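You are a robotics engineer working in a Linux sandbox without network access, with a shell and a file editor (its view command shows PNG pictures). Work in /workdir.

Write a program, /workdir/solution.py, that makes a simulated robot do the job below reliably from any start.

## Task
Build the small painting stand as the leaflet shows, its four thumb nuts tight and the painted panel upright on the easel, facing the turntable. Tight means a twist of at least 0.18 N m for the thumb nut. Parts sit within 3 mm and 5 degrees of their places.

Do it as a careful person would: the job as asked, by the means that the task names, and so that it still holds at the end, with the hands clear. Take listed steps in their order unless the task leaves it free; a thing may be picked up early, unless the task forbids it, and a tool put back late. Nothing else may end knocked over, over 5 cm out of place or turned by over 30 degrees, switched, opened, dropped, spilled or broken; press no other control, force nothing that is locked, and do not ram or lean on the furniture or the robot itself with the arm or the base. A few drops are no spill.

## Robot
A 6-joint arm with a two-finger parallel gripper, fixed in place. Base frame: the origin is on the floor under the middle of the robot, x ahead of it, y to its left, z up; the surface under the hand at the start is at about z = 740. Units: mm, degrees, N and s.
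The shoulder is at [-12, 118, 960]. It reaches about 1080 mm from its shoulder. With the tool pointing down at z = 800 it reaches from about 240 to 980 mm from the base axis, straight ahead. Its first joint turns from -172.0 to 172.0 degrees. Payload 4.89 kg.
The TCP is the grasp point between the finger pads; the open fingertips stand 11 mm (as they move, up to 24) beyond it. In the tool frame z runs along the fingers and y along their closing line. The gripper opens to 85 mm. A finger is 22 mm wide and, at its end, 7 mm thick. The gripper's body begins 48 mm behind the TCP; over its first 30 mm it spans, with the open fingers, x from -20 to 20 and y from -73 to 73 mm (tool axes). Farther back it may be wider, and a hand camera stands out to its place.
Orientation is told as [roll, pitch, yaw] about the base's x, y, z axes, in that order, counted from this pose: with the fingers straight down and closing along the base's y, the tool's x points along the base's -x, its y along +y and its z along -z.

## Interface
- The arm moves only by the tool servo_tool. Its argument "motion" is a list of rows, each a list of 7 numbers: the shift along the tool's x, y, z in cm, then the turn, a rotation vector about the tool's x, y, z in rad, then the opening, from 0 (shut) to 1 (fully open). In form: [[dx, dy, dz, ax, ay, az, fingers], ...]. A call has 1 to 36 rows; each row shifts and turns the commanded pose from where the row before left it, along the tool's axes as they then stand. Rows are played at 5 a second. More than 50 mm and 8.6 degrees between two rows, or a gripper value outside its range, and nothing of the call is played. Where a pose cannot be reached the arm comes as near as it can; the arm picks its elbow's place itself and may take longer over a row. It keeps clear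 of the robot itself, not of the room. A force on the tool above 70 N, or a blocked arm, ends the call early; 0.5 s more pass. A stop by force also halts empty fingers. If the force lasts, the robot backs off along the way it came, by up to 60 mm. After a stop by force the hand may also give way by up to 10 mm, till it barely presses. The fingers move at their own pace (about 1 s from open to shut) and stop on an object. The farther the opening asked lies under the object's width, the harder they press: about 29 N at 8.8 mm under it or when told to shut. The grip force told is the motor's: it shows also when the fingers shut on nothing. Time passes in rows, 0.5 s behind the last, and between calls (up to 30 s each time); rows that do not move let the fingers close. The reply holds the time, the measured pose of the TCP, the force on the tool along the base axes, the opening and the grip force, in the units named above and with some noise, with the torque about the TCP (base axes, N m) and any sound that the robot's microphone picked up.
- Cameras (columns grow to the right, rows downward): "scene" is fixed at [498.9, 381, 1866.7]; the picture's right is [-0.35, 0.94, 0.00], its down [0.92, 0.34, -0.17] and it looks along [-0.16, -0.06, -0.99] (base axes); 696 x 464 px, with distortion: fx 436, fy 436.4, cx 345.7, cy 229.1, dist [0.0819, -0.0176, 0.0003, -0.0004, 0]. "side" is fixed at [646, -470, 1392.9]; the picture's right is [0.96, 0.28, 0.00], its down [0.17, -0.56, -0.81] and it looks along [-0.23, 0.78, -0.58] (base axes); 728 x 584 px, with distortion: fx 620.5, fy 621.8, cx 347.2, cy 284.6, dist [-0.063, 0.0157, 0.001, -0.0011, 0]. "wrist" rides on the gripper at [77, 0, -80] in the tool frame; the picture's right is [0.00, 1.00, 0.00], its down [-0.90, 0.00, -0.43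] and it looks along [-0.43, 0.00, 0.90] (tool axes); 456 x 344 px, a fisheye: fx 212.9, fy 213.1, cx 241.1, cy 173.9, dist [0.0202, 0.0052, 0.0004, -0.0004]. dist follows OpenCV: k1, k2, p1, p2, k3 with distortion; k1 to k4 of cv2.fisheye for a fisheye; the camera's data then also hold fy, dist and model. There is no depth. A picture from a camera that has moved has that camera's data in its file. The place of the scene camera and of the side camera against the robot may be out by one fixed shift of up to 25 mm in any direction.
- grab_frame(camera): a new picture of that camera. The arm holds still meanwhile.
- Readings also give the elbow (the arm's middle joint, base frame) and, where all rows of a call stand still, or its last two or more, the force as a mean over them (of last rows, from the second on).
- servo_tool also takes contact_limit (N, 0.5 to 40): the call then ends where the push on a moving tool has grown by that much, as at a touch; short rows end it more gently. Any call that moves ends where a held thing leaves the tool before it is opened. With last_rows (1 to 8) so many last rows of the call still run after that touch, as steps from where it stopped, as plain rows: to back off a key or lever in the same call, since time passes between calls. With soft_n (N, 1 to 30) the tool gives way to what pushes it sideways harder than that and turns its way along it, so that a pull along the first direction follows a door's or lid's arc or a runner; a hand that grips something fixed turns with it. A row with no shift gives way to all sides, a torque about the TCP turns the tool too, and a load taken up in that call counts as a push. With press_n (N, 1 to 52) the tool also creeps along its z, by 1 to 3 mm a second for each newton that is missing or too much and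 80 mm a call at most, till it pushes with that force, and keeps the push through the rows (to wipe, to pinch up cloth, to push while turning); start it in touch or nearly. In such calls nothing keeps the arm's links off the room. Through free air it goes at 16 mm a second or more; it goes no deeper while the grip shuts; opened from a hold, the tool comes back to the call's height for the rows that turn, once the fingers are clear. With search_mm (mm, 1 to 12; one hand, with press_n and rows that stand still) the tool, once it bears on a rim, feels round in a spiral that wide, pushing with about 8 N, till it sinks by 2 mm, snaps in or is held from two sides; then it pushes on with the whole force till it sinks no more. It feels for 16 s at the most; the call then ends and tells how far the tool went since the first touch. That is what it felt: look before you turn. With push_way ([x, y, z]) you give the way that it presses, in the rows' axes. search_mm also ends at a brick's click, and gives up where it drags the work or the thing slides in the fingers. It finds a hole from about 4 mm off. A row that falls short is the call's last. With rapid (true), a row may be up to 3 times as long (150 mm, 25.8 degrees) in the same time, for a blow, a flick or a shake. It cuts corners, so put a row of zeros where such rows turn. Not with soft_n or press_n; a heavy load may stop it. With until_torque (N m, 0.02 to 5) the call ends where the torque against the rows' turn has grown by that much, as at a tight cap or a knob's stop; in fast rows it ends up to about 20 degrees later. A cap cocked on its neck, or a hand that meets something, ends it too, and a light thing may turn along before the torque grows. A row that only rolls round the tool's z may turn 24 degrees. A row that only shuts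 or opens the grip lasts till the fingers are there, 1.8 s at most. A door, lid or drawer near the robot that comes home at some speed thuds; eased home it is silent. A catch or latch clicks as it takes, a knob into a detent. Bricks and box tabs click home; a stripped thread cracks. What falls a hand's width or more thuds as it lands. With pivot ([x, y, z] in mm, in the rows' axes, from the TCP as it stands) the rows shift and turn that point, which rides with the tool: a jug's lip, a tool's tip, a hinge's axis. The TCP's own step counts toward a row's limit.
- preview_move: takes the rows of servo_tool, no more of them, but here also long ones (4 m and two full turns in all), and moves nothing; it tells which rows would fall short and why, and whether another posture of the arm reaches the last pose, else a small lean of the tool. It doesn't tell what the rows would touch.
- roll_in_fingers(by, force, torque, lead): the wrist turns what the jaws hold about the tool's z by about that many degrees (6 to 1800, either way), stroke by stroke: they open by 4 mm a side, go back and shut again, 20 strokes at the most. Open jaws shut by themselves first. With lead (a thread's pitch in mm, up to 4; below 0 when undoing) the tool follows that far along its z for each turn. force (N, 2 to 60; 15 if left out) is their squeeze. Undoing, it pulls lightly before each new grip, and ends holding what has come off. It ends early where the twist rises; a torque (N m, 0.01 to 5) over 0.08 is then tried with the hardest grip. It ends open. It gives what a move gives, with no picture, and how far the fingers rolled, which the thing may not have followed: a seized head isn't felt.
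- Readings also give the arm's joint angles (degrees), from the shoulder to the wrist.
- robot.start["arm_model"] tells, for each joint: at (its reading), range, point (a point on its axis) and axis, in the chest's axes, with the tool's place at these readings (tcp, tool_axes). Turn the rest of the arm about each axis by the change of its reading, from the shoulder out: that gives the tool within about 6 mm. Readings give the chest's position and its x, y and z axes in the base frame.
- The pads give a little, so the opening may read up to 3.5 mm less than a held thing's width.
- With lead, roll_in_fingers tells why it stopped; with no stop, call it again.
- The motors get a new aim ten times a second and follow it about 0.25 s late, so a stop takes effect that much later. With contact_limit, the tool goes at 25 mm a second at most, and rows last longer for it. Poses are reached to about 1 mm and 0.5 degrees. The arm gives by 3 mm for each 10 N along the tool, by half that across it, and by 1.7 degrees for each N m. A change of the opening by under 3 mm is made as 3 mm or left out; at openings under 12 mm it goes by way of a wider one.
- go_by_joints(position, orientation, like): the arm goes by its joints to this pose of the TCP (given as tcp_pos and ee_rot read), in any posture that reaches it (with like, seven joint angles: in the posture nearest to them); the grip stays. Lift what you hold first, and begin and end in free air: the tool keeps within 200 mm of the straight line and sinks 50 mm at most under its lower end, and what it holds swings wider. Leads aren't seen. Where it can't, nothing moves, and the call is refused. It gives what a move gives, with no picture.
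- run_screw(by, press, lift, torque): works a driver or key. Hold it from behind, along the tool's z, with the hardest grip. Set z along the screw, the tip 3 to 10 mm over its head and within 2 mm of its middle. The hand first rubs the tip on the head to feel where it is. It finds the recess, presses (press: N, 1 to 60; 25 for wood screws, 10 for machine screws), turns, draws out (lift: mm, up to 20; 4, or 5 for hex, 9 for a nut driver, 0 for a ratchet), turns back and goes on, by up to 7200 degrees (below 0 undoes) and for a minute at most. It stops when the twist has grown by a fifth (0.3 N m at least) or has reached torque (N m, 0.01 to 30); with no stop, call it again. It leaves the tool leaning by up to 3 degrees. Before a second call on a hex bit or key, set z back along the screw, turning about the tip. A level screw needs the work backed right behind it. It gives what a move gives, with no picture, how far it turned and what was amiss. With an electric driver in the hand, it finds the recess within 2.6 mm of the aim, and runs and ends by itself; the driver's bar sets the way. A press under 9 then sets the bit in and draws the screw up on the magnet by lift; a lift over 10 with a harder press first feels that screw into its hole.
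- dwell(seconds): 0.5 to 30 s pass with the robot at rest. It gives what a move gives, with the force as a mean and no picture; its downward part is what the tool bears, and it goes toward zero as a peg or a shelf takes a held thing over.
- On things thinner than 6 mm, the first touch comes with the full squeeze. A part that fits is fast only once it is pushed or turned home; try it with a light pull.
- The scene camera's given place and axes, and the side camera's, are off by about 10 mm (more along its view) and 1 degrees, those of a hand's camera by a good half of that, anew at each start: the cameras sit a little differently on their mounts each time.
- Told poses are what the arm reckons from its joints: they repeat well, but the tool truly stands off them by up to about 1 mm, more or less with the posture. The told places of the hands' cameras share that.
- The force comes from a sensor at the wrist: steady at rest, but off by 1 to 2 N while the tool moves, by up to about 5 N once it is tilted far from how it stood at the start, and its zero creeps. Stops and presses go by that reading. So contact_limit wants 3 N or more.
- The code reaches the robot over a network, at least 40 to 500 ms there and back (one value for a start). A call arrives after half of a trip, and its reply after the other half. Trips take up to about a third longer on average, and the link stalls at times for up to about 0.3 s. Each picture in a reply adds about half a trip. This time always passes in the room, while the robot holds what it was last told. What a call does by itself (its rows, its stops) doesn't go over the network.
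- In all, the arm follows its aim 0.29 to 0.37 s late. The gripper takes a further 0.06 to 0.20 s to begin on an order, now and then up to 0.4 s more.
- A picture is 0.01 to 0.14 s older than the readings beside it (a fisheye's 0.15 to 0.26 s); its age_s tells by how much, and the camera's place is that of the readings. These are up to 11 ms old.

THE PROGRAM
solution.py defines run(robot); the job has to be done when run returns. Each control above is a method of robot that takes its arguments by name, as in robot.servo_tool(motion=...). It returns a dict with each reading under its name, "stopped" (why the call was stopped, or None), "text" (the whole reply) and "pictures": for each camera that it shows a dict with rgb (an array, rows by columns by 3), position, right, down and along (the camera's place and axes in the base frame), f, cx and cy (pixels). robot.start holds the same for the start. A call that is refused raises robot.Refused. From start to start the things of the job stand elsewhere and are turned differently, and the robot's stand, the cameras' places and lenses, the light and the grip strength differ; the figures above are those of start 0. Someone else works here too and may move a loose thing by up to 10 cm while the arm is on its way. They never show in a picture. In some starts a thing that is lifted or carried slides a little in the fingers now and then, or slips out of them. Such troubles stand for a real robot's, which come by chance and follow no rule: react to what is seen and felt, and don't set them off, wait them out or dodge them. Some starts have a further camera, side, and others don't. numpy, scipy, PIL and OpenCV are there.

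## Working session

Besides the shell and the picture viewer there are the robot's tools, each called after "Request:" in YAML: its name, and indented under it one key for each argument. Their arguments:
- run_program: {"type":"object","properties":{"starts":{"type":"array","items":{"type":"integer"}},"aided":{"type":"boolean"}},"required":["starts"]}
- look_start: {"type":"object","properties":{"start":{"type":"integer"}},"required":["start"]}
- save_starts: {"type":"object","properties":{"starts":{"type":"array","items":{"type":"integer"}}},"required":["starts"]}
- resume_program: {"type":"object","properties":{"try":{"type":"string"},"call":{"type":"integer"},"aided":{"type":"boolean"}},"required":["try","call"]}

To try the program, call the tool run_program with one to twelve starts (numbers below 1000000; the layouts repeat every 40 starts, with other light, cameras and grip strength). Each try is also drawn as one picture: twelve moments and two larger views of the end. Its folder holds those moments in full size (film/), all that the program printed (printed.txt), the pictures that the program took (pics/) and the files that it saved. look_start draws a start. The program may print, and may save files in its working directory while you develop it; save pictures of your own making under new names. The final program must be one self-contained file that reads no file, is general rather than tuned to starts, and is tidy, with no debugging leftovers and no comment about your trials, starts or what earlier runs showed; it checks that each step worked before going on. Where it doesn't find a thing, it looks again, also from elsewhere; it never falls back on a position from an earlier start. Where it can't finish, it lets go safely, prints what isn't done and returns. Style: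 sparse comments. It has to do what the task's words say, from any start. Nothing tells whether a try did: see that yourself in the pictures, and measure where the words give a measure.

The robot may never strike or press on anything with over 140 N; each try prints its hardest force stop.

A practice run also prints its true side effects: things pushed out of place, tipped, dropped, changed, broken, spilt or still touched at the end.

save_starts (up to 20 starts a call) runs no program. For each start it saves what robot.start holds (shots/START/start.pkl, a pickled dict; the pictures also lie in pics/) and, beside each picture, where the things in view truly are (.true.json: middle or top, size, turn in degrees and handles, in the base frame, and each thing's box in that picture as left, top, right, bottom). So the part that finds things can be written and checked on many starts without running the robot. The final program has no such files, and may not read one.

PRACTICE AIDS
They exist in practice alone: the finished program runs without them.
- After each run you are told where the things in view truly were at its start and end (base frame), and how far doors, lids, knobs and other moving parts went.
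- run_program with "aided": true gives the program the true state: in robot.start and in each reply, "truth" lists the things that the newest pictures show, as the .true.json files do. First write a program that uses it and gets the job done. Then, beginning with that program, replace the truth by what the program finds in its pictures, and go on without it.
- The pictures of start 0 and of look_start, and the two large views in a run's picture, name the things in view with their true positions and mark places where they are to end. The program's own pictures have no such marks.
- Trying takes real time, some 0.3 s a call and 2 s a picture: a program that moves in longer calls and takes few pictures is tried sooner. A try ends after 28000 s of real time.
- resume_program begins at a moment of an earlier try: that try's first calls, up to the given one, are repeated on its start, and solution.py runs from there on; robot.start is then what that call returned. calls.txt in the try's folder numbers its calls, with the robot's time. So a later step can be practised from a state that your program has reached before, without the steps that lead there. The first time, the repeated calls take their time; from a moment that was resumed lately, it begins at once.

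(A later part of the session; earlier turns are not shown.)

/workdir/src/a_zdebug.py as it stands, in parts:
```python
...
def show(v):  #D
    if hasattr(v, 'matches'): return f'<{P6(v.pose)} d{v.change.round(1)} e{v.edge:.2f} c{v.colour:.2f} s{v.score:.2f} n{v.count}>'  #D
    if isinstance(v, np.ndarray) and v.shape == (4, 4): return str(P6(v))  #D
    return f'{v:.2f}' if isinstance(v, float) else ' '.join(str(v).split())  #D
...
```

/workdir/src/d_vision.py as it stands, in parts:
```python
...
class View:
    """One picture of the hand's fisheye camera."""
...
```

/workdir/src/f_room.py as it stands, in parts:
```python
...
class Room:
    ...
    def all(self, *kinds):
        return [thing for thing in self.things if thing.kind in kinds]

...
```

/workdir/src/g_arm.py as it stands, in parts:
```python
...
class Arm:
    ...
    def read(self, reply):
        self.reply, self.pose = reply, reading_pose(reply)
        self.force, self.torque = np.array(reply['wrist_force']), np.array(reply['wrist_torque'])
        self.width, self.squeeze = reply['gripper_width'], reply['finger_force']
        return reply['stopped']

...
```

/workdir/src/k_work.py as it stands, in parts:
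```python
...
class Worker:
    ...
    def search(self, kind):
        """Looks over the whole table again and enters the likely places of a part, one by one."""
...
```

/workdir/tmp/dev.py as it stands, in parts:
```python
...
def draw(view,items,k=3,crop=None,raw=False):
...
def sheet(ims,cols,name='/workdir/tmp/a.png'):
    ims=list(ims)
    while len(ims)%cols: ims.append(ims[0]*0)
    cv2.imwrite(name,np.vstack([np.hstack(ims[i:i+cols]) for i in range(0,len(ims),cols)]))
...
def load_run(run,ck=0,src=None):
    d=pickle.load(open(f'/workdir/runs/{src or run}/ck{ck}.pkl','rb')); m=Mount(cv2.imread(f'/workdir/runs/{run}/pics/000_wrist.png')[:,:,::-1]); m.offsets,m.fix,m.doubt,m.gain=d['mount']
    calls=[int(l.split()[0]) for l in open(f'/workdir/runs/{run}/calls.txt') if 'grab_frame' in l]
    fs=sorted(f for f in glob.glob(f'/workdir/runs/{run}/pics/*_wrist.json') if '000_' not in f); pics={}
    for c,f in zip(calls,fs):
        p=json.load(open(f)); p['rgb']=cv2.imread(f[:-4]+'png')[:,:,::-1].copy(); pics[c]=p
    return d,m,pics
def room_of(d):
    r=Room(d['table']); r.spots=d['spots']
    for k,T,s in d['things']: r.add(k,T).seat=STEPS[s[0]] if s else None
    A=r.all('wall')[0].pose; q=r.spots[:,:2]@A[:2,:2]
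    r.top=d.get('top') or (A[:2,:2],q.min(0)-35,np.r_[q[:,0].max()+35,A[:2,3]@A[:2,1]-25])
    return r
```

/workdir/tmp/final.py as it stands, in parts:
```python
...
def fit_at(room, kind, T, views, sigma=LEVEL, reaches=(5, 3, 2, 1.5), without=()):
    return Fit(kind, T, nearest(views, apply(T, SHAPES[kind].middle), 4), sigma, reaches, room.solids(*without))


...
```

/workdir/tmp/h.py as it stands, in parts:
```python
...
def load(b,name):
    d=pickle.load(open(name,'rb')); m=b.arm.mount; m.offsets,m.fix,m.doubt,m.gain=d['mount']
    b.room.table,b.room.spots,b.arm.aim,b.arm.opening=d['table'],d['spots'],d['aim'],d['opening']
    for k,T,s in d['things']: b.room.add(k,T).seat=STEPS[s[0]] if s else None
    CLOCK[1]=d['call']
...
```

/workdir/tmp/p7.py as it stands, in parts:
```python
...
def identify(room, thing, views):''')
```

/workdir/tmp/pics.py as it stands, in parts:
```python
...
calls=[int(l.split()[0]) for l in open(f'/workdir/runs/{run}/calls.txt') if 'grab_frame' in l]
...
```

```bash
cd /workdir && cat src/m_job.py
```

```text
# ---------------------------------------------------------------- the job

PITCH, NUT_GRIP, NUT_OPENING = 1.0, 28.4, 36
SNUG, JAMMED, TIGHT = 0.07, 0.15, (0.26, 0.22, 0.195)
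PLANAR = np.array([1, 1, 0, 0, 0, 1])


class Builder(Worker):
    tight = False

    def seat(self, step):
        return self.room.all(step.support)[0].pose @ step.seat

    def built(self):
        return [thing for thing in self.room.things if thing.seat or thing.kind == 'base']

    def shift_stand(self, change):
        for thing in self.built():
            thing.pose = rigid(change @ thing.pose)

    def follow_stand(self, views, wide=False):
        """Refits the stand's top plate and moves all that is built along with it; false if it is not there."""
        room, built = self.room, self.built()
        plate = next((deck for deck in room.all('deck') if deck.seat), room.all('base')[0])
        around = room.solids(self.held, *built)
        if self.held:
            around += [(self.held.shape, view.tool @ self.hold) for view in views]
        guesses = [plate.pose]
        if wide:
            chart = Chart(views, plate.middle, 300, 3.0)
            guesses += [T if T[:3, 0] @ plate.pose[:3, 0] > 0 else T @ HALF_TURN
                        for _, T in chart.peaks(plate.kind, UPRIGHT, plate.pose[2, 3] - 8, 2)]

        def fitted(T):
            on_it = [(shape, T @ inv(plate.pose) @ U) for shape, U in room.solids(plate, *set(room.things) - set(built))]
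            return Fit(plate.kind, T, views, (2 + 6 * wide, 2 + 6 * wide, 0.5, 0.02, 0.02, 1 + 4 * wide),
                       (9, 7, 5, 3, 2, 1.5) if wide else (2.5, 1.5, 1.5), around + on_it)

        fit = max(map(fitted, guesses), key=lambda fit: fit.edge)
        note('stand', plate.kind, fit)  #D
        if fit.count < 60:
            return not wide
        change = to_twist(inv(plate.pose) @ fit.pose) * PLANAR
        shift = np.linalg.norm(change[:2])
        if fit.edge < 0.45 + 0.1 * wide or shift > 1.5 and not wide:
            return False
        self.shift_stand(plate.pose @ from_twist(change * (1 if wide or shift > 0.8 else TRUST)) @ inv(plate.pose))
        return True

    def find_stand(self):
        base, views = self.room.all('base')[0], []
        for _ in range(3):
            views.append(self.look_at('base', shifted(base.pose, 30 * Z), views, base, *self.room.all('deck')))
            if len(views) > 1 and self.follow_stand(views, wide=True):
                return
        raise Trouble('the stand is not to be seen')

    def insert(self, step, plan):
        on_stand = inv(self.seat(step)) @ plan.place
        for just_found, search in enumerate((3, 4, 4, 6)):
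            if just_found:
                self.find_stand()
            if self.follow_stand([self.hover(self.seat(step) @ on_stand, step.depth)]) or just_found:
                if self.lower(self.seat(step) @ on_stand, step.depth, search):
                    return self.release(plan.place_opening)
                self.arm.move(shifted(self.arm.aim, (step.depth + SLIDE) * upward(plan.place)), step=10, rest=2)
        raise Trouble('it does not go in')

    def sits(self, thing, step, views):
        """Whether the views show the part in its place; it is entered there if they do."""
        T, faint = self.seat(step), step.kind in FAINT
        fit = Fit(step.kind, T, views, (3, 3, 1, 1, 1, 0.01 if thing.shape.round else 1),
                  (3, 2, 1.5) if faint else (5, 3, 2, 1.5), self.room.solids(thing))
        note('check', step.kind, fit, inv(T) @ thing.pose)  #D
        aside, height, tilt = np.linalg.norm(fit.change[:2]), abs(fit.change[2]), np.linalg.norm(fit.change[3:5])
        if fit.count < 25:
            return thing.seat is step and len(views) > 2
        if (fit.edge < (0.45 if faint else 0.6) or aside > (7 if step.kind == 'deck' else 2.8)
                or height > 2.8 or tilt > 3):
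            return False
        error = to_twist(inv(T) @ fit.pose) * PLANAR * (step.kind in ('deck', 'ring'))
        thing.pose, thing.seat = T @ from_twist(np.clip(error, -0.6, 0.6)), step
        if step.kind == 'deck':
            self.shift_stand(T @ from_twist(error) @ inv(thing.pose))
        return True

    def confirm(self, thing, step):
        """Looks whether the part sits in its place, from further sides if need be."""
        views = [self.arm.look()]
        if step.kind != 'deck' and not self.follow_stand(views):
            self.find_stand()
        while not self.sits(thing, step, views):
            if len(views) == 3:
                raise Trouble('it does not sit in its place')
            views.append(self.look_at(step.kind, self.seat(step), views, thing))

    def set_aside(self, thing, planner, plan):
        """Sets a part down elsewhere, or pushes it if there is no plan for that."""
        if plan:
            self.pick(thing, plan)
            self.set_down(plan.place, plan.seat.depth, plan.place_opening)
        else:
            self.shove(thing, planner)
        if not self.inspect(thing):
            raise Trouble(f'the {thing.kind} is not where it was put')

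    def clear_way(self, step):
        """Sets aside the loose parts that would be hit or covered in this step."""
        place = Obstacles([(SHAPES[step.kind], self.seat(step))])

        def in_the_way(thing):
            P = apply(thing.pose, thing.shape.P)
            return not thing.seat and min(place.gap(P + rise * Z, 9) for rise in range(0, 50, 8)) < 8

        for thing in self.room.all(*STOCK.keys() - {step.kind}):
            if in_the_way(thing) and self.inspect(thing):
                planner = functools.partial(plan_aside, self.arm, self.room, thing)
                for _ in range(3):
                    if in_the_way(thing):
                        note('aside', thing.kind)  #D
                        self.set_aside(thing, planner, planner())

    def fit_part(self, step):
        self.clear_way(step)
        thing = self.find(step.kind)
        thing.tries += 1
        if any(max(apart(T, self.seat(step))) < 3 + 5 * thing.shape.round for T in twins(step.kind, thing.pose)):
            try:
                return self.confirm(thing, step)
            except Trouble:
                pass
        for _ in range(5):
            seat = Seat(self.seat(step), step.depth)
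            planner = functools.partial(plan_move, self.arm, self.room, thing, seat)
            plan = planner()
            if plan and plan.seat is seat:
                self.pick(thing, plan)
                self.insert(step, plan)
                return self.confirm(thing, step)
            self.set_aside(thing, planner, plan)
        raise Trouble('no grip suits it')

    def reach_nut(self, nut):
        """Puts the open fingers round a nut on its stud; returns the angle that they are free to turn."""
        arm, skin = self.arm, hand_skin(NUT_OPENING)
        T = tool_pose(apply(nut.pose, (0, 0, NUT_GRIP)), heading(nut.pose[:3, 3]))
        last_joint = arm.linkage.solve(T)[0][5]
        around = Obstacles(self.room.solids(*self.room.all('base', 'deck', 'ring', 'nut', 'rib')))
        poses = [T @ pose(R=turn(Z, q - last_joint)) for q in range(-160, 161, 5)]
        gaps = [arm.clearance(U, skin, around) for U in poses]
        strokes = [(least, [k for k, _ in run]) for least in (3, 5, 8, 14)
                   for clear, run in itertools.groupby(enumerate(gaps), lambda gap: gap[1] > least) if clear]
        _, stroke = max(strokes, key=lambda s: np.sqrt(s[0]) * (len(s[1]) - 1), default=(0, []))
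        if len(stroke) < 4:
            raise Trouble('there is no room to turn it')
        self.travel(backed(poses[stroke[0]], 35), NUT_OPENING)
        if arm.move(poses[stroke[0]], contact_limit=8, rest=1):
            raise Trouble('the fingers met something')
        return 5 * (len(stroke) - 1)

    def gap_under(self, nut):
        return nut.pose[2, 3] - self.seat(nut.seat)[2, 3] + THREAD

    def turn_nut(self, nut, degrees, torque, step):
        """Turns a nut stroke by stroke; returns how far it went and whether it took the torque."""
        arm, stroke = self.arm, min(self.reach_nut(nut), 35 * step)
        start, top, total, firm = arm.aim, nut.pose[2, 3], 0, False
        while total < degrees - 10 and not firm:
            if total:
                arm.play(arm.rolling(-stroke))
                arm.move(shifted(start, (nut.pose[2, 3] - top) * Z), rest=1)
            arm.set_fingers(0)
            if abs(arm.width - 25) > 3:
                raise Trouble('the fingers missed a nut')
            before = arm.reply['joint angles'][6]
            rows = arm.rolling(min(stroke, degrees - total), step) + [arm.row()]
            firm = 'torque' in (arm.play(rows, until_torque=torque) or '')
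            turned = arm.reply['joint angles'][6] - before
            note('turn', turned, arm.force, arm.torque * 10, arm.width) if firm or step < 20 else 0  #D
            if not firm and turned < min(stroke, degrees - total) - 10:
                raise Trouble('the hand could not turn')
            total += turned
            nut.pose = shifted(nut.pose, -Z * min(PITCH * turned / 360, self.gap_under(nut) + 0.5))
            arm.set_fingers(NUT_OPENING)
        arm.aim, arm.aim_known = arm.pose, False
        arm.move(backed(arm.aim, 35), rest=1)
        note('turned', torque, total, firm, self.gap_under(nut))  #D
        return total, firm

    def run_down(self, nut):
        degrees = (self.gap_under(nut) - 0.4) / PITCH * 360
        if degrees > 20 and self.turn_nut(nut, degrees, JAMMED, 23)[1] and self.gap_under(nut) > 1.5:
            raise Trouble('a nut jams on its thread')

    def make_snug(self, nut):
        if not self.turn_nut(nut, 720, SNUG, 8)[1]:
            raise Trouble('a nut does not come down')

    def draw_up(self, nut):
        """Turns a snug nut until it takes the torque, or a smaller one where the fingers slip; returns the turn."""
        total = 0
        for torque in TIGHT:
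            turned, firm = self.turn_nut(nut, 150, torque, 2)
            total += turned
            if firm:
                return total
        raise Trouble('a nut does not take the torque')

    def tighten(self):
        """Runs all four nuts down and then draws them up crosswise: one alone would lever the deck up."""
        nuts = [nut for k in (4, 7, 5, 6) for nut in self.room.all('nut') if nut.seat is STEPS[k]]
        for job in (self.run_down, self.make_snug):
            for nut in nuts:
                self.attempt(job, nut)
        for done in range(1, 6):
            turned = max([self.attempt(self.draw_up, nut) for nut in nuts])
            if done > 1 and turned < (8 if done == 2 else 35):
                break
        self.tight = True

    def survey_stand(self):
        deck, views = self.room.all('deck')[0], []
        for _ in range(3):
            views.append(self.look_at('deck', deck.pose, views, *self.built(), distance=280))
        if not self.follow_stand(views):
            self.find_stand()
        return views

    def review(self):
        """Looks once more at the parts that aren't bolted down, and puts back what has left its place."""
        views = self.attempt(self.survey_stand)
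        for step in STEPS[BOLTED:]:
            thing = next(thing for thing in self.room.things if thing.seat is step)
            try:
                if not self.sits(thing, step, views):
                    self.confirm(thing, step)
            except Trouble:
                thing.seat = None
                self.attempt(self.fit_part, step)

    def attempt(self, job, *arguments):
        for tries_left in reversed(range(5)):
            try:
                return job(*arguments)
            except Trouble as trouble:
                note('TROUBLE', repr(trouble))  #D
                with contextlib.suppress(Trouble):
                    self.recover(trouble)
                if isinstance(trouble, Lost) or not tries_left:
                    raise

    def build(self):
        self.attempt(self.survey)
        for step in STEPS:
            if step is STEPS[BOLTED]:
                save(self, 'tighten')  #D
                self.tighten()
            save(self, step.kind)  #D
            self.attempt(self.fit_part, step)
        save(self, 'review')  #D
        self.review()
        save(self, 'end')  #D

    def undone(self):
        missing = collections.Counter(step.kind for step in STEPS
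                                      if not any(thing.seat is step for thing in self.room.things))
        return [f'fitting {count} x {kind}' for kind, count in missing.items()] + ['tightening the nuts'] * (not self.tight)

    def park(self):
        self.travel(from_polar((560, heading(self.arm.pose[:3, 3]), self.room.table + 340, 0, 0, 0)), FULL_OPEN)


def run(robot):
    robot = Spy(robot)  #D
    builder = Builder(robot)
    try:
        builder.build()
        print('The painting stand is built.')
    except Trouble as trouble:
        print(f'Stopped, as {trouble}. Not done: {", ".join(builder.undone() or ["the last check"])}.')
    with contextlib.suppress(Trouble):
        builder.park()
```

```bash
cd /workdir && cat tmp/dev.py tmp/g2.py tmp/ed.py tmp/pics.py lg.sh; ls runs | tail -40; ls tmp
```

```text
import pickle,glob,sys,os,json
src=''.join(open(f).read() for f in sorted(glob.glob('/workdir/src/[a-y]_*.py')))
exec(compile(src,'lib','exec'),globals())
np.set_printoptions(suppress=True,precision=2,linewidth=170)
def P6_(T):
    e=Rotation.from_matrix(T[:3,:3]).as_euler('xyz',degrees=True); return np.r_[T[:3,3],e].round(2)
def draw(view,items,k=3,crop=None,raw=False):
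    im=cv2.resize(view.rgb[:,:,::-1],None,fx=k,fy=k,interpolation=cv2.INTER_CUBIC)
    pts=[]
    for kind,T in items:
        m=view.match(kind,T,1.5,[(SHAPES[a],b) for a,b in items if b is not T])
        if not len(m.P): continue
        uv=view.project(apply(T,m.P)); pts.append(uv)
        for u,w,o in zip(uv,m.weight,m.off):
            if not raw: cv2.circle(im,tuple(np.round(((u+.5)*k-.5)*16).astype(int).tolist()),14,(0,200,0) if w>0.2 and abs(o)<.8 else (0,0,255),-1,cv2.LINE_AA,4)
    if crop and pts:
        c=(np.vstack(pts).min(0)+np.vstack(pts).max(0))/2*k
        im=cv2.getRectSubPix(im,crop,(float(c[0]),float(c[1])))
    return im
def sheet(ims,cols,name='/workdir/tmp/a.png'):
    ims=list(ims)
    while len(ims)%cols: ims.append(ims[0]*0)
    cv2.imwrite(name,np.vstack([np.hstack(ims[i:i+cols]) for i in range(0,len(ims),cols)]))
def load_survey(i):
    s=pickle.load(open(f'/workdir/shots/{i}/start.pkl','rb'))
    pics,base=pickle.load(open(f'/workdir/runs/015_start{i}/survey.pkl','rb'))
    m=Mount(); m.offsets=[np.zeros(3)]; views=[View(p,m,85) for p in pics]
    if os.path.exists(f'/workdir/tmp/room{i}.pkl'):
        items,table,m.fix=pickle.load(open(f'/workdir/tmp/room{i}.pkl','rb')); m.doubt=2
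    else: items=None
    return s,views,base,items
def load_run(run,ck=0,src=None):
    d=pickle.load(open(f'/workdir/runs/{src or run}/ck{ck}.pkl','rb')); m=Mount(cv2.imread(f'/workdir/runs/{run}/pics/000_wrist.png')[:,:,::-1]); m.offsets,m.fix,m.doubt,m.gain=d['mount']
    calls=[int(l.split()[0]) for l in open(f'/workdir/runs/{run}/calls.txt') if 'grab_frame' in l]
    fs=sorted(f for f in glob.glob(f'/workdir/runs/{run}/pics/*_wrist.json') if '000_' not in f); pics={}
    for c,f in zip(calls,fs):
        p=json.load(open(f)); p['rgb']=cv2.imread(f[:-4]+'png')[:,:,::-1].copy(); pics[c]=p
    return d,m,pics
def room_of(d):
    r=Room(d['table']); r.spots=d['spots']
    for k,T,s in d['things']: r.add(k,T).seat=STEPS[s[0]] if s else None
    A=r.all('wall')[0].pose; q=r.spots[:,:2]@A[:2,:2]
    r.top=d.get('top') or (A[:2,:2],q.min(0)-35,np.r_[q[:,0].max()+35,A[:2,3]@A[:2,1]-25])
    return r
exec(open('/workdir/tmp/dev.py').read())
class R: start=pickle.load(open('/workdir/shots/14/start.pkl','rb'))
arm=Arm(R)
d,m,pics=load_run('026_start54',12); r=room_of(d); print(r.table,[c for c in pics if c>605])
bar=min(r.all('bar'),key=lambda t:np.linalg.norm(t.middle[:2]-(474,329)))
cs=[c for c in pics if c>611]
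for a,b in zip(cs[::2],cs[1::2]):
    t0=time.time(); f=identify(r,bar,[View(pics[c],m,85) for c in (a,b)]); bar.pose=f.pose; print(a,b,show(f),time.time()-t0)
    t0=time.time(); pl=functools.partial(plan_aside,arm,r,bar); q=pl(); print(' aside',q and (q.cost,P6_(q.grip.pose),q.pick_opening),time.time()-t0)
    if 0:
        t0=time.time(); s=plan_shove(arm,r,bar,pl); print(' shove',s and (P6_(s[0]),s[1]),time.time()-t0)
def sub(f,a,b):
    f='/workdir/src/'+f+('' if f.endswith('.py') else '.py')
    s=open(f).read(); assert a in s,(f,a[:70]); open(f,'w').write(s.replace(a,b,1))
def swap(f,start,end,new):
    f='/workdir/src/'+f+('' if f.endswith('.py') else '.py'); s=open(f).read(); i=s.index(start); j=s.index(end,i+1) if end else len(s)
    open(f,'w').write(s[:i]+new+s[j:])
import sys,glob,cv2,numpy as np
run=sys.argv[1]; want=[int(a) for a in sys.argv[2:]]
calls=[int(l.split()[0]) for l in open(f'/workdir/runs/{run}/calls.txt') if 'grab_frame' in l]
fs=sorted(f for f in glob.glob(f'/workdir/runs/{run}/pics/*_wrist.png') if '000_' not in f)
m=dict(zip(calls,fs)); ims=[]
for c in want:
    c=min(m,key=lambda k:abs(k-c)); im=cv2.imread(m[c]); cv2.putText(im,str(c),(4,16),0,.6,(0,255,255),2); ims.append(im)
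cols=min(3,len(ims)) if len(ims)!=4 else 2
while len(ims)%cols: ims.append(ims[0]*0)
cv2.imwrite('/workdir/tmp/a.png',np.vstack([np.hstack(ims[i:i+cols]) for i in range(0,len(ims),cols)]))
#!/bin/sh
# ./lg.sh run [pattern] [width]
grep -v -E "^ *[0-9]+ +[0-9]+ (board|ring|rack|rib|cheek|panel|turntable|cup|dish|bar|nut|pic) " /workdir/runs/$1/log.txt | grep -E "${2:-.}" | sed 's/-0\. /0 /g; s/\. / /g; s/\[ /[/g; s/ \]/]/g; s/^ *//; s/the commanded pose is now the measured one//; s/the tool went since the first touch//; s/ it sank and bears again, or is held from two sides/sank/' | cut -c1-${3:-260}
023_start3
023_start7
023_start8
024_start27
025_start40
025_start41
025_start42
025_start43
025_start44
025_start45
025_start46
025_start47
025_start48
025_start49
025_start50
025_start51
026_start52
026_start54
026_start58
026_start59
026_start61
026_start62
026_start63
026_start76
026_start82
026_start84
026_start85
026_start88
027_start100
027_start104
027_start105
027_start106
027_start108
027_start109
027_start110
027_start111
027_start112
027_start93
027_start96
027_start97
__pycache__
a.png
b.png
d42.py
d48.py
dev.py
drop.py
drops.py
e1.py
e2.py
e3.py
ed.py
exp1.py
exp2.py
exp3.py
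exp4.py
exp5.py
exp6.py
exp7.py
f1.py
f2.py
f3.py
f4.py
f5.py
fake.py
final.py
fix0.npy
g1.py
g2.py
g3.py
geo.py
h.py
h2.py
harness.py
holds.py
k0.npy
layout.py
lf0.png
lf1.png
lf2.png
lib0.py
log.txt
m0.png
m1.png
m1.py
m2.py
m3.py
m4.py
o1.txt
o2.txt
ov.py
ov0.png
ov12.png
ov18.png
ov24.png
ov30.png
ov36.png
ov6.png
p1.py
p10.py
p11.py
p2.py
p3.py
p4.py
p5.py
p6.py
p7.py
p8.py
p9.py
pics.py
pl.py
pl2.py
pl3.py
prof.py
r2.py
r3.py
r4.py
rect.py
room1.pkl
room15.pkl
room21.pkl
room22.pkl
room27.pkl
room3.pkl
room33.pkl
room35.pkl
room6.pkl
room8.pkl
s1.py
s2.py
s3.py
s4.py
sol_025.py
spots1.pkl
spots15.pkl
spots21.pkl
spots22.pkl
spots27.pkl
spots3.pkl
spots33.pkl
spots35.pkl
spots6.pkl
spots8.pkl
src_bak1
src_bak2
src_bak3
src_bak4
src_bak5
t1.py
t10.py
t11.py
t12.py
t13.py
t2.py
t20.py
t21.py
t22.py
t23.py
t24.py
t25.py
t26.py
t27.py
t28.py
t29.py
t3.py
t30.py
t4.py
t5.py
t6.py
t7.py
t8.py
t9.py
tr.py
v1.py
v2.py
v3.py
```

```bash
cd /workdir && for r in 027_start97 027_start106 027_start112; do echo == $r; grep -n "panel\|paint" runs/$r/log.txt | cut -c1-190 | head -24; done
```

```text
== 027_start97
22: 28    47 panel <[ 639.1 -230.5 742.2 2.7 0.4 -87. ] d[ 5.7 1.2 -3.2 0.5 -2.7 -0.1] e0.83 c0.19 s0.51 n636>
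473:787  1741 STEP 12 panel cpu 406.58
476:793  1753 inspect panel <[ 864. -84. 747.6 -90. -0. -173.9] d[ 1.3 -0.7 1.2 -0. 0. 0.3] e0.92 c0.84 s0.81 n184>
477:793  1753 paint [ 864. -84. 747.6 -90. -0. -173.9] -17.57
478:793  1753 paint [ 883.1 -261. 747.6 -90. 0. 6.1] -16.96
479:793  1753 paint [864. -84. 747.6 90. 0. 6.1] -2.68
480:793  1753 paint [ 883.1 -261. 747.6 90. -0. -173.9] -2.46
483:797  1772 inspect panel <[ 883.2 -261.3 748.8 89.8 -1.7 -173.5] d[-0.4 -0.4 1.5 0.1 1.8 0.3] e0.83 c0.69 s0.76 n256>
484:797  1772 paint [ 883.2 -261.3 748.8 89.8 -1.7 -173.5] -0.01
485:797  1772 paint [863.1 -84.4 749.5 90.2 1.7 6.5] -1.78
486:797  1772 paint [ 883.2 -261.3 748.8 -89.8 1.7 6.5] -16.91
487:797  1772 paint [ 863.1 -84.4 749.5 -90.2 -1.7 -173.5] -18.66
488:797  1772 TROUBLE Trouble('there is no room to grip the panel')
491:803  1812 inspect panel <[ 881.6 -265.4 756. 90. -0. -173.6] d[ 1.3 -2.1 1.5 0. 0. -0.7] e0.81 c0.70 s0.74 n268>
492:803  1812 paint [ 881.6 -265.4 756. 90. -0. -173.6] -0.08
493:803  1812 paint [861.7 -88.5 756. 90. 0. 6.4] -1.74
494:803  1812 paint [ 881.6 -265.4 756. -90. 0. 6.4] -17.20
495:803  1812 paint [ 861.7 -88.5 756. -90. -0. -173.6] -18.85
496:803  1812 TROUBLE Trouble('there is no room to grip the panel')
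499:809  1852 inspect panel <[ 880.5 -265.4 757.9 89.8 -2. -173.5] d[-1.2 -0. 2.2 -0. 2. 0.1] e0.81 c0.69 s0.75 n270>
500:809  1852 paint [ 880.5 -265.4 757.9 89.8 -2. -173.5] -0.02
501:809  1852 paint [860.4 -88.6 758.6 90.2 2. 6.5] -1.78
502:809  1852 paint [ 880.5 -265.4 757.9 -89.8 2. 6.5] -16.87
503:809  1852 paint [ 860.4 -88.6 758.6 -90.2 -2. -173.5] -18.62
== 027_start106
23: 30    44 panel <[825.5 330. 745.6 2.8 -0. -46.8] d[ 4.4 3.8 -0.2 1.9 -2. 0.2] e0.79 c0.25 s0.52 n594>
546:899  2297 STEP 12 panel cpu 837.52
549:903  2305 inspect panel <[828.1 331. 753.1 0.1 -1.6 -46.6] d[ 1.5 0.8 3.2 -0.4 0.8 0.1] e0.41 c0.06 s0.24 n388>
558:920  2332 candidate panel <[714.3 715.9 747.9 -89.4 1.1 42.9] d[ 4. 0.1 6.1 -0.3 1.2 2.9] e0.74 c0.67 s0.61 n264>
561:924  2350 inspect panel <[600. 838.6 758. 90. 0. 42.5] d[-0.9 1.4 3. -0. 0. 0. ] e0.85 c0.86 s0.83 n212>
562:924  2350 paint [600. 838.6 758. 90. 0. 42.5] -1.68
563:924  2350 paint [ 720.3 707.4 758. 90. -0. -137.5] -0.15
564:924  2350 paint [ 600. 838.6 758. -90. -0. -137.5] -18.41
565:924  2350 paint [720.3 707.4 758. -90. 0. 42.5] -16.86
566:924  2350 TROUBLE Trouble('there is no room to grip the panel')
569:930  2391 inspect panel <[ 727.2 708.2 742.7 90. -0. -137.5] d[ 0.9 1.1 0. -0. 0. 0.3] e0.96 c0.89 s0.78 n159>
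570:930  2391 paint [ 727.2 708.2 742.7 90. -0. -137.5] -0.17
571:930  2391 paint [606.9 839.4 742.7 90. 0. 42.5] -1.75
572:930  2391 paint [727.2 708.2 742.7 -90. 0. 42.5] -17.98
573:930  2391 paint [ 606.9 839.4 742.7 -90. -0. -137.5] -19.21
574:930  2391 TROUBLE Trouble('there is no room to grip the panel')
577:936  2431 inspect panel <[ 728.4 707.9 742.8 90. -0. -137.4] d[ 2.2 0.5 0.1 -0. 0. 0.3] e0.91 c0.82 s0.81 n162>
578:936  2431 paint [ 728.4 707.9 742.8 90. -0. -137.4] -0.01
579:936  2431 paint [607.9 838.9 742.8 90. 0. 42.6] -1.77
580:936  2431 paint [728.4 707.9 742.8 -90. 0. 42.6] -17.51
581:936  2431 paint [ 607.9 838.9 742.8 -90. -0. -137.4] -18.78
582:936  2431 TROUBLE Trouble('there is no room to grip the panel')
585:942  2471 inspect panel <[ 727.3 708.6 742.7 90. -0. -137.5] d[ 1.1 2.1 0. -0. 0. 1.2] e0.97 c0.84 s0.87 n156>
586:942  2471 paint [ 727.3 708.6 742.7 90. -0. -137.5] -0.01
== 027_start112
22: 28    47 panel <[776.3 369.1 743.9 3.1 -0. -44.9] d[ 4.3 4.4 -0.8 2.2 -2.2 0.1] e0.86 c0.11 s0.48 n609>
597:963  2552 STEP 12 panel cpu 1807.20
615:994  2626 inspect panel <[775.9 367.5 745. 4.8 -0.1 -44.9] d[ 3.9 8.3 3.7 5.1 1.5 -2.2] e0.85 c0.75 s0.80 n376>
616:994  2626 paint [775.9 367.5 745. 4.8 -0.1 -44.9] -0.02
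617:994  2626 paint [765.3 357.3 922.4 175.2 0.1 135.1] -1.79
618:994  2626 paint [775.9 367.5 745. -4.8 0.1 135.1] -8.24
619:994  2626 paint [ 765.3 357.3 922.4 -175.2 -0.1 -44.9] -10.02
624:1005  2658 DROP panel 7 18 [607.8 464.7 928.9 -6.9 0.8 -42.4]
628:1014  2673 inspect panel <[845.6 748.8 741.5 90. 0. -39.4] d[ 2.4 2.3 0. -0. 0. 1.2] e0.95 c0.87 s0.54 n44>
629:1014  2673 paint [845.6 748.8 741.5 90. 0. -39.4] -3.74
630:1014  2673 paint [732.8 611.1 741.5 90. -0. 140.6] -1.98
631:1014  2673 paint [845.6 748.8 741.5 -90. -0. 140.6] -19.35
632:1014  2673 paint [732.8 611.1 741.5 -90. 0. -39.4] -17.26
635:1018  2692 inspect panel <[727.4 611.4 748.6 90. -0. 140.5] d[ 0.1 -0. 1.2 -0. 0. 0. ] e0.89 c0.85 s0.64 n126>
636:1018  2692 paint [727.4 611.4 748.6 90. -0. 140.5] -0.09
637:1018  2692 paint [840.6 748.8 748.6 90. 0. -39.5] -1.75
638:1018  2692 paint [727.4 611.4 748.6 -90. 0. -39.5] -16.13
639:1018  2692 paint [840.6 748.8 748.6 -90. -0. 140.5] -18.99
642:1022  2705 inspect panel <[725.4 610.8 752.7 92.2 -1.2 140.9] d[-2.6 -0.2 0.7 -1. 2.3 0.4] e0.92 c0.85 s0.88 n126>
643:1022  2705 paint [725.4 610.8 752.7 92.2 -1.2 140.9] -0.05
644:1022  2705 paint [837.4 749. 745.8 87.8 1.2 -39.1] -1.76
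645:1022  2705 paint [725.4 610.8 752.7 -92.2 1.2 -39.1] -16.12
646:1022  2705 paint [837.4 749. 745.8 -87.8 -1.2 140.9] -18.51
647:1022  2705 TROUBLE Trouble('there is no room to grip the panel')
```

```bash
cd /workdir && cat > tmp/h1.py <<'EOF'
exec(open('/workdir/tmp/dev.py').read())
import re
# every first inspection of the panel in its slot
def cases():
    for run in sorted(glob.glob('/workdir/runs/02[567]_start*')):
        if not os.path.exists(run+'/log.txt'): continue
        L=open(run+'/log.txt').read().split('\n')
        for i,l in enumerate(L):
            m=re.search(r'STEP (\d+) panel',l)
            if m:
                ps=[x for x in L[i+1:i+3] if ' pic ' in x]
                if len(ps)==2: yield os.path.basename(run),int(m[1]),[int(x.split()[0]) for x in ps],L[i+3]
if __name__=='__main__':
  for c in cases(): print(c[0],c[1],c[2],c[3][:150])
EOF
python3 tmp/h1.py; sed -n 473,482p runs/027_start97/log.txt | cut -c1-200; grep -c grab runs/027_start106/calls.txt; ls runs/027_start106/pics/*_wrist.png | wc -l;  grep -c " pic " runs/027_start106/log.txt; tail -3 runs/027_start106/calls.txt; tail -2 runs/027_start106/log.txt
```

```text
025_start43 16 [704, 706] 706  1624 inspect panel <[582. 326.1 745.1 5.3 -0.1 -48.2] d[ 0. 0. 0. 0. -0. 0.] e0.74 c0.38 s0.64 n371>
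025_start44 16 [804, 806] 806  1859 inspect panel <[611.1 450.8 746.1 5.7 -0.1 -36.9] d[ 0. 0. 0. 0. -0. -0.] e0.81 c0.55 s0.71 n381>
025_start45 16 [717, 719] 719  1770 inspect panel <[740.8 334.3 744.6 4.1 0.2 -45.2] d[-1. -1.3 0.3 1.1 -0.9 -0.1] e0.87 c0.51 s0.77 n380>
025_start46 16 [920, 922] 922  1749 inspect panel <[577.4 395.1 745.4 5.5 0.2 -43. ] d[ 0. 0. -0. 0. -0. 0.] e0.77 c0.37 s0.67 n381>
025_start47 16 [673, 675] 675  1565 inspect panel <[ 659.6 -229.7 745.1 3.9 -0.1 -90. ] d[-0.5 -0.1 0.7 0.7 -1.7 0.7] e0.85 c0.42 s0.75 n373>
025_start49 16 [658, 660] 660  1408 inspect panel <[640.7 411.1 744. 5.3 0.1 -41.8] d[ 0. 0. 0.1 0. -0. 0. ] e0.82 c0.34 s0.72 n381>
025_start50 16 [641, 643] 643  1384 inspect panel <[706. 298. 744.7 3.4 0. -45.2] d[-0.5 -0.8 0.8 0.6 -0.3 -0.2] e0.89 c0.40 s0.79 n381>
025_start51 16 [671, 673] 673  1337 inspect panel <[702.1 361.9 745.3 5.5 -0.2 -43.7] d[ 0. -0. 0.1 0. -0. 0. ] e0.76 c0.39 s0.66 n382>
026_start52 16 [884, 886] 886  1665 inspect panel <[571.9 406. 744.8 3.6 0.1 -47.2] d[ 0. 0. -0. 0. -0. 0.] e0.73 c0.29 s0.63 n378>
026_start58 16 [722, 724] 724  1506 inspect panel <[722.8 447.8 745.3 5.4 0. -44.3] d[ 0. 0. 0. 0. -0. 0.] e0.79 c0.51 s0.69 n381>
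026_start59 16 [666, 668] 668  1494 inspect panel <[674.6 416.4 744.2 3.2 -0.1 -44. ] d[-0. -0. -0. -0. 0. -0.] e0.84 c0.34 s0.74 n381>
026_start62 16 [764, 766] 766  1534 inspect panel <[ 863.9 -195.7 745.6 3.5 -0.1 -89.4] d[-0. -0. 0. -0. -0. 0.] e0.86 c0.62 s0.76 n381>
026_start63 16 [759, 761] 761  1770 inspect panel <[783.3 384.5 745.3 5.4 -0.2 -43. ] d[-1.6 -1.7 1.2 -0.1 -0.1 2. ] e0.84 c0.14 s0.74 n376>
026_start76 16 [709, 711] 711  1702 inspect panel <[636.5 300.3 745.2 5.5 0.1 -45. ] d[ 0. 0. 0. 0. -0. 0.] e0.81 c0.36 s0.71 n373>
026_start82 16 [979, 981] 981  1872 inspect panel <[634.4 228. 744.5 3.4 0.1 -45.1] d[ 0. -0. -0. 0. -0. 0.] e0.92 c0.58 s0.82 n373>
026_start84 16 [795, 797] 797  1768 inspect panel <[610.5 448.5 744.7 3.3 -0.1 -37.2] d[-0.6 -0.7 -0.3 0.2 -0. -0.5] e0.79 c0.35 s0.69 n364>
026_start85 16 [778, 780] 780  1706 inspect panel <[741.4 334.6 744.8 4.2 -0. -45.1] d[ 0. 0. 0. 0. -0. -0.] e0.86 c0.50 s0.76 n372>
027_start104 12 [1081, 1083] 1083  3386 inspect panel <[706.6 272.2 744.9 5.7 0. -47.4] d[ 0.6 -5.7 2.7 2.2 -2.1 -0.4] e0.87 c0.35 s0.77 n363>
027_start105 12 [839, 841] 841  2216 inspect panel <[708.7 224.9 745.4 4.4 0. -45.1] d[ 0. -0. -0. 0. -0. 0.] e0.93 c0.54 s0.83 n371>
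027_start106 12 [901, 903] 903  2305 inspect panel <[828.1 331. 753.1 0.1 -1.6 -46.6] d[ 1.5 0.8 3.2 -0.4 0.8 0.1] e0.41 c0.06 s0.24 n388>
027_start111 12 [1355, 1357] 1357  3351 inspect panel <[699.7 309.9 745.2 4.6 0.1 -54.1] d[-1.9 -1.5 0.5 1.1 -1.4 0.2] e0.78 c0.27 s0.68 n376>
027_start112 12 [965, 967] 967  2560 inspect bar <[556.6 514.6 874.2 -0.2 -12.3 -41. ] d[ -3.6 -10.1 17.8 6.1 11.1 5. ] e0.96 c0.73 s0.78 n252>
027_start93 12 [757, 759] 759  1915 inspect panel <[651.4 304.6 745.8 4.3 -0.1 -46.2] d[-1. -1.1 2.5 1.5 -1.3 1.1] e0.79 c0.29 s0.69 n381>
027_start96 12 [828, 830] 830  2148 inspect panel <[671.9 333.7 744.8 5.5 0.1 -45.3] d[-1.4 -3.8 0.4 1.9 -1.6 0.1] e0.89 c0.56 s0.79 n365>
027_start97 12 [791, 793] 793  1753 inspect panel <[ 864. -84. 747.6 -90. -0. -173.9] d[ 1.3 -0.7 1.2 -0. 0. 0.3] e0.92 c0.84 s0.81 n184>
787  1741 STEP 12 panel cpu 406.58
791  1748 pic [ 593.4 -231.6 983.3 -179.9 2.4 179.8]
793  1753 pic [ 634.6 -308. 968.6 -179.9 16.4 -90.1]
793  1753 inspect panel <[ 864. -84. 747.6 -90. -0. -173.9] d[ 1.3 -0.7 1.2 -0. 0. 0.3] e0.92 c0.84 s0.81 n184>
793  1753 paint [ 864. -84. 747.6 -90. -0. -173.9] -17.57
793  1753 paint [ 883.1 -261. 747.6 -90. 0. 6.1] -16.96
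793  1753 paint [864. -84. 747.6 90. 0. 6.1] -2.68
793  1753 paint [ 883.1 -261. 747.6 90. -0. -173.9] -2.46
795  1769 pic [ 774. -343.9 1020.6 -179.9 16.4 -120. ]
797  1772 pic [ 774.1 -343.8 1020.5 -179.9 16.4 -120. ]
259
260
259
949 2542.2 s servo_tool
950 2545.3 s servo_tool
951 2548.5 s servo_tool
948  2511 paint [ 607.2 839.4 742.8 -90. -0. -137.4] -18.69
948  2511 TROUBLE Trouble('there is no room to grip the panel')
```

```bash
cd /workdir && cat > tmp/h3.py <<'EOF'
__name__='x'
exec(open('/workdir/tmp/h1.py').read())
want=sys.argv[1:]
for run,ck,cs,line in cases():
    if want and not any(run.endswith('start'+w) for w in want): continue
    d,m,pics=load_run(run,ck); r=room_of(d); p=r.all('panel')[0]
    if run.endswith('112'): cs=[992,994]
    views=[View(pics[c],m,85) for c in cs]
    t0=time.time(); f=identify(r,p,views); print(run,P6_(p.pose).round(1),show(f),round(time.time()-t0,1),flush=True)
EOF
python3 tmp/h3.py 97 106 52 63; python3 tmp/pics.py 027_start106 901 903 ; cp tmp/a.png tmp/b.png; python3 tmp/pics.py 027_start97 791 793; python3 -c "
import cv2,numpy as np
cv2.imwrite('/workdir/tmp/a.png',np.vstack([cv2.imread('/workdir/tmp/a.png'),cv2.imread('/workdir/tmp/b.png')]))"; grep -n "panel" runs/027_start106/../027_start106/*.txt | grep -v log.txt | head
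```

```text
026_start52 [570.9 405.6 744.2   2.7  -0.1 -47.5] <[571.9 405.9 744.8   3.6   0.1 -47.2] d[ 0.2 -0.9  0.5  0.8 -0.5  0.3] e0.74 c0.29 s0.64 n381> 15.3
026_start63 [782.4 383.7 744.8   2.7  -0.1 -42.7] <[783.2 384.6 745.3   5.4  -0.1 -43. ] d[-1.6 -1.7  1.2 -0.  -0.   2.1] e0.85 c0.14 s0.75 n376> 14.6
027_start106 [825.5 330.  745.6   2.8  -0.  -46.8] None 11.3
027_start97 [ 639.1 -230.5  742.2    2.7    0.4  -87. ] <[ 864.   -84.   747.6  -90.    -0.  -173.8] d[ 1.4 -0.8  1.3 -0.   0.   0.2] e0.92 c0.84 s0.81 n184> 13.6
runs/027_start106/../027_start106/printed.txt:5:FAILED panel there is no room to grip the panel
```

View /workdir/tmp/a.png

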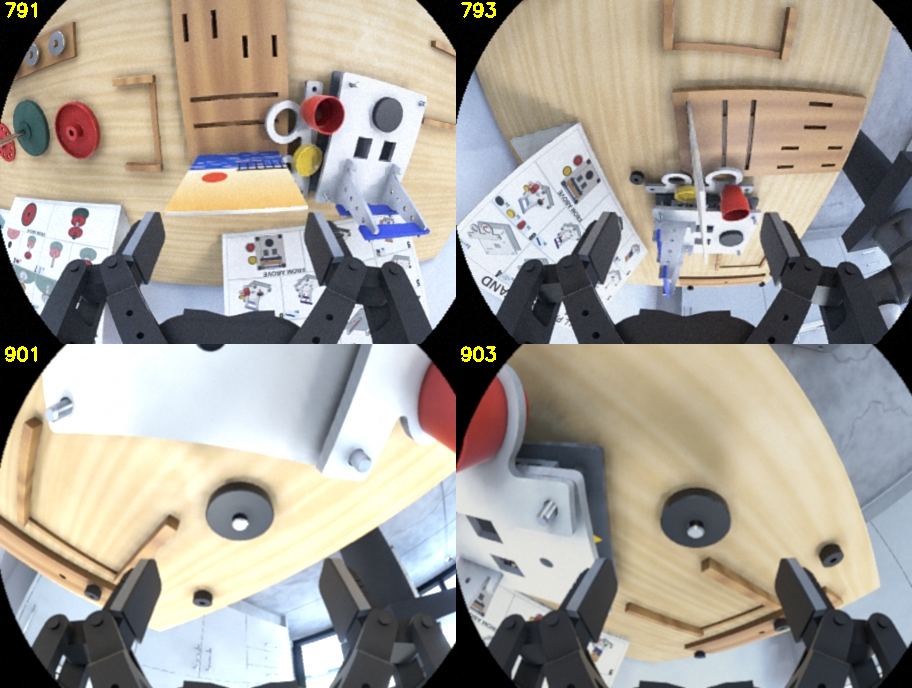

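```bash
cd /workdir && python3 - <<'EOF'
s=open('tmp/dev.py').read()
s=s.replace("""calls=[int(l.split()[0]) for l in open(f'/workdir/runs/{run}/calls.txt') if 'grab_frame' in l]""","""calls=[int(l.split()[0]) for l in open(f'/workdir/runs/{run}/log.txt') if l.split()[2]=='pic']""")
s=s.replace("if '000_' not in f)","if '/000_' not in f)")
open('tmp/dev.py','w').write(s)
s=open('tmp/pics.py').read()
s=s.replace("""calls=[int(l.split()[0]) for l in open(f'/workdir/runs/{run}/calls.txt') if 'grab_frame' in l]""","""calls=[int(l.split()[0]) for l in open(f'/workdir/runs/{run}/log.txt') if l.split()[2]=='pic']""")
open('tmp/pics.py','w').write(s)
EOF
cat > tmp/h4.py <<'EOF'
exec(open('/workdir/tmp/dev.py').read())
ims=[]
for run,ck,cs in (('027_start97',12,(791,793)),('027_start106',12,(901,903))):
    d,m,pics=load_run(run,ck); r=room_of(d); p=r.all('panel')[0]
    views=[View(pics[c],m,85) for c in cs]
    for reaches in ((3,3,2,1.5),(7,5,3,2,1.5),(12,9,7,5,3,2,1.5)):
        f=fit_at(r,'panel',p.pose,views,(5,5,3,3,3,4),reaches,[p]); print(run,reaches,show(f))
    ims+=[draw(v,[('panel',p.pose),('rack',r.all('rack')[0].pose)],k=1) for v in views]
    f=fit_at(r,'rack',r.all('rack')[0].pose,views,(8,8,1,.1,.1,4),(9,7,5,3,2,1.5),r.all('rack')); print(show(f))
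sheet(ims,2)
EOF
python3 tmp/h4.py
```

```text
027_start97 (3, 3, 2, 1.5) <[ 638.9 -233.1  742.9    3.8   -0.7  -87.2] d[-2.  -1.1  0.6 -1.  -1.2 -0.2] e0.57 c0.15 s0.36 n420>
027_start97 (7, 5, 3, 2, 1.5) <[ 640.1 -232.4  744.8    5.4    0.1  -87. ] d[-3.2 -1.7  2.3 -0.2 -2.7 -0.1] e0.83 c0.36 s0.59 n368>
027_start97 (12, 9, 7, 5, 3, 2, 1.5) <[ 640.1 -232.4  744.8    5.4    0.1  -87. ] d[-3.2 -1.7  2.3 -0.2 -2.7 -0.1] e0.83 c0.36 s0.59 n368>
<[ 507.4 -239.3  758.3   -0.1   -0.   -87. ] d[ 0.1 -0.2 -0.1 -0.   0.  -0. ] e0.79 c0.33 s0.56 n617>
027_start106 (3, 3, 2, 1.5) <[825.5 330.  745.6   2.8  -0.  -46.8] d[0. 0. 0. 0. 0. 0.] e0.00 c0.00 s0.00 n0>
027_start106 (7, 5, 3, 2, 1.5) <[825.5 330.  745.6   2.8  -0.  -46.8] d[0. 0. 0. 0. 0. 0.] e0.00 c0.00 s0.00 n0>
027_start106 (12, 9, 7, 5, 3, 2, 1.5) <[825.5 330.  745.6   2.8  -0.  -46.8] d[0. 0. 0. 0. 0. 0.] e0.00 c0.00 s0.00 n0>
<[728.7 240.  758.6   0.   -0.  -47. ] d[0. 0. 0. 0. 0. 0.] e0.00 c0.00 s0.00 n0>
```

View /workdir/tmp/a.png

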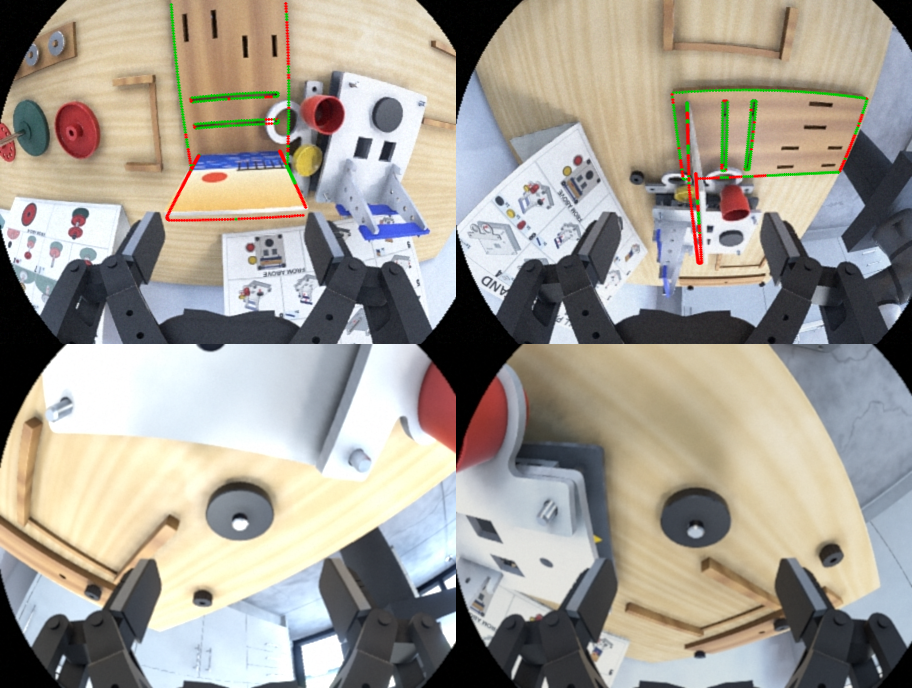

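```bash
cd /workdir && ls runs/027_start106/pics | tail -8; grep " pic " runs/027_start106/log.txt | tail -22 | cut -c1-80 | head -8; python3 - <<'EOF'
import glob,json
fs=sorted(glob.glob('/workdir/runs/027_start106/pics/*_wrist.json'))
for f in fs[-26:-12]: print(f[-16:],json.load(open(f))['position'])
EOF
for r in 025 026; do for d in runs/${r}_start*; do grep -H -B6 "Slipped" $d/log.txt | grep -E "pick|Slipped" | cut -c1-110; done; done
```

```text
988_wrist.json
988_wrist.png
993_wrist.json
993_wrist.png
995_wrist.json
995_wrist.png
999_wrist.json
999_wrist.png
895  2286 pic [ 900.3 -108.6 830.9 179.8 16.5 -179.9]
897  2290 pic [ 922.6 -132.2 830.5 -179.8 16.7 -90.2]
901  2300 pic [ 821.8 249.8 972.6 -179.8 16.2 -90.2]
903  2305 pic [ 745. 326.6 972.5 -179.9 16.5 -179.9]
905  2317 pic [ 637. -52.3 1041. -180. 0.2 -94.9]
907  2319 pic [ 632.4 91.4 1041.1 179.9 -0.2 -82.1]
909  2321 pic [ 597. 230.3 1041.6 179.9 -0.1 -69.2]
911  2323 pic [ 530.8 357.8 1040.9 180. 0. -56.4]
s/939_wrist.json [437.0, 578.2, 1101.0]
s/941_wrist.json [554.4, 466.5, 1100.7]
s/943_wrist.json [645.1, 331.9, 1100.3]
s/945_wrist.json [702.4, 180.0, 1100.1]
s/948_wrist.json [722.7, 18.0, 1101.5]
s/950_wrist.json [409.6, 517.8, 907.4]
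s/953_wrist.json [529.7, 434.2, 882.8]
s/955_wrist.json [409.5, 314.0, 874.4]
s/957_wrist.json [290.2, 433.9, 874.1]
s/959_wrist.json [803.1, -107.9, 885.9]
s/961_wrist.json [921.2, -228.1, 885.3]
s/965_wrist.json [820.7, 154.4, 1028.1]
s/967_wrist.json [648.1, 327.7, 1027.7]
s/969_wrist.json [629.5, -128.1, 1121.1]
runs/025_start40/log.txt- 98   242 pick <[271.7 532.6 762.7 0. -0.1 -45.8] d[ 0. 0.3 0.2 -0. -0.1 0. ] e1.00 c
runs/025_start40/log.txt:104   252 TROUBLE Slipped('it slipped out of the fingers')
runs/025_start40/log.txt-515  1184 pick <[600.4 108.1 758.5 0.1 0.1 -35.8] d[-0.1 -0. 0. 0. 0. 0.1] e0.88 c0.7
runs/025_start40/log.txt:523  1198 TROUBLE Slipped('it slipped out of the fingers')
runs/025_start44/log.txt-564  1303 pick <[518.3 677. 740.7 -0.1 -0. -53. ] d[-1. 0.6 -0.1 -0. 0.1 -0. ] e0.97 
runs/025_start44/log.txt:572  1316 TROUBLE Slipped('it slipped out of the fingers')
runs/025_start44/log.txt-741  1723 pick <[ 91.2 756.2 744.2 0. -0. 178.7] d[ 0. 0.5 -0.3 -0. 0. -0. ] e0.99 c0
runs/025_start44/log.txt:749  1738 TROUBLE Slipped('it slipped out of the fingers')
runs/025_start47/log.txt-615  1437 pick <[666.5 414.6 752.4 0. -0. 120.2] d[-0.1 -0.1 -0.1 0. 0. -0. ] e0.82 c
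runs/025_start47/log.txt:621  1449 TROUBLE Slipped('it slipped out of the fingers')
runs/025_start47/log.txt-678  1577 pick <[ 658.8 -229.8 745. 3.7 -0.1 -90.5] d[-0.6 0. -0. -0. 0.2 -0.6] e0.95
runs/025_start47/log.txt:686  1591 TROUBLE Slipped('it slipped out of the fingers')
runs/025_start51/log.txt- 43   112 pick <[516.4 255.5 757.6 -0. 0. -43.7] d[ 0.3 0.2 -0. 0. 0. 0. ] e0.99 c0.8
runs/025_start51/log.txt: 50   122 TROUBLE Slipped('it slipped out of the fingers')
runs/026_start54/log.txt-113   261 pick <[555.7 121.7 759.4 0. -0. -43.6] d[ 0.3 0.2 -0.3 0. -0. -0.1] e0.97 c
runs/026_start54/log.txt:120   274 TROUBLE Slipped('it slipped out of the fingers')
runs/026_start54/log.txt-205   443 pick <[181. 858.4 739.4 -0. 0. 165.1] d[ 0.2 -0.1 -0.2 0. -0. -0. ] e1.00 c
runs/026_start54/log.txt:213   459 TROUBLE Slipped('it slipped out of the fingers')
runs/026_start62/log.txt-605  1237 pick <[ 934.8 -130.9 741.7 -9. 0.3 98.7] d[-0. -0.1 -0.1 0. -0. -0.4] e0.77
runs/026_start62/log.txt:613  1251 TROUBLE Slipped('it slipped out of the fingers')
runs/026_start76/log.txt-558  1324 pick <[449.9 227.3 742.4 -17.8 0.2 47.1] d[-0.4 -0.1 -0.1 -0. -0. -0.3] e0.
runs/026_start76/log.txt:562  1331 TROUBLE Slipped('it slipped out of the fingers')
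runs/026_start85/log.txt-143   314 pick <[802. 207.5 759.9 0.1 0. -51.5] d[-0. -0.1 -0.3 0. -0. 0.1] e0.97 c0.
runs/026_start85/log.txt:151   330 TROUBLE Slipped('it slipped out of the fingers')
runs/026_start88/log.txt-122   274 pick <[608.2 155.4 760.5 -0. -0. -43.4] d[ 0.1 0.1 -0. -0. 0. 0. ] e0.96 c0
runs/026_start88/log.txt:130   289 TROUBLE Slipped('it slipped out of the fingers')
```

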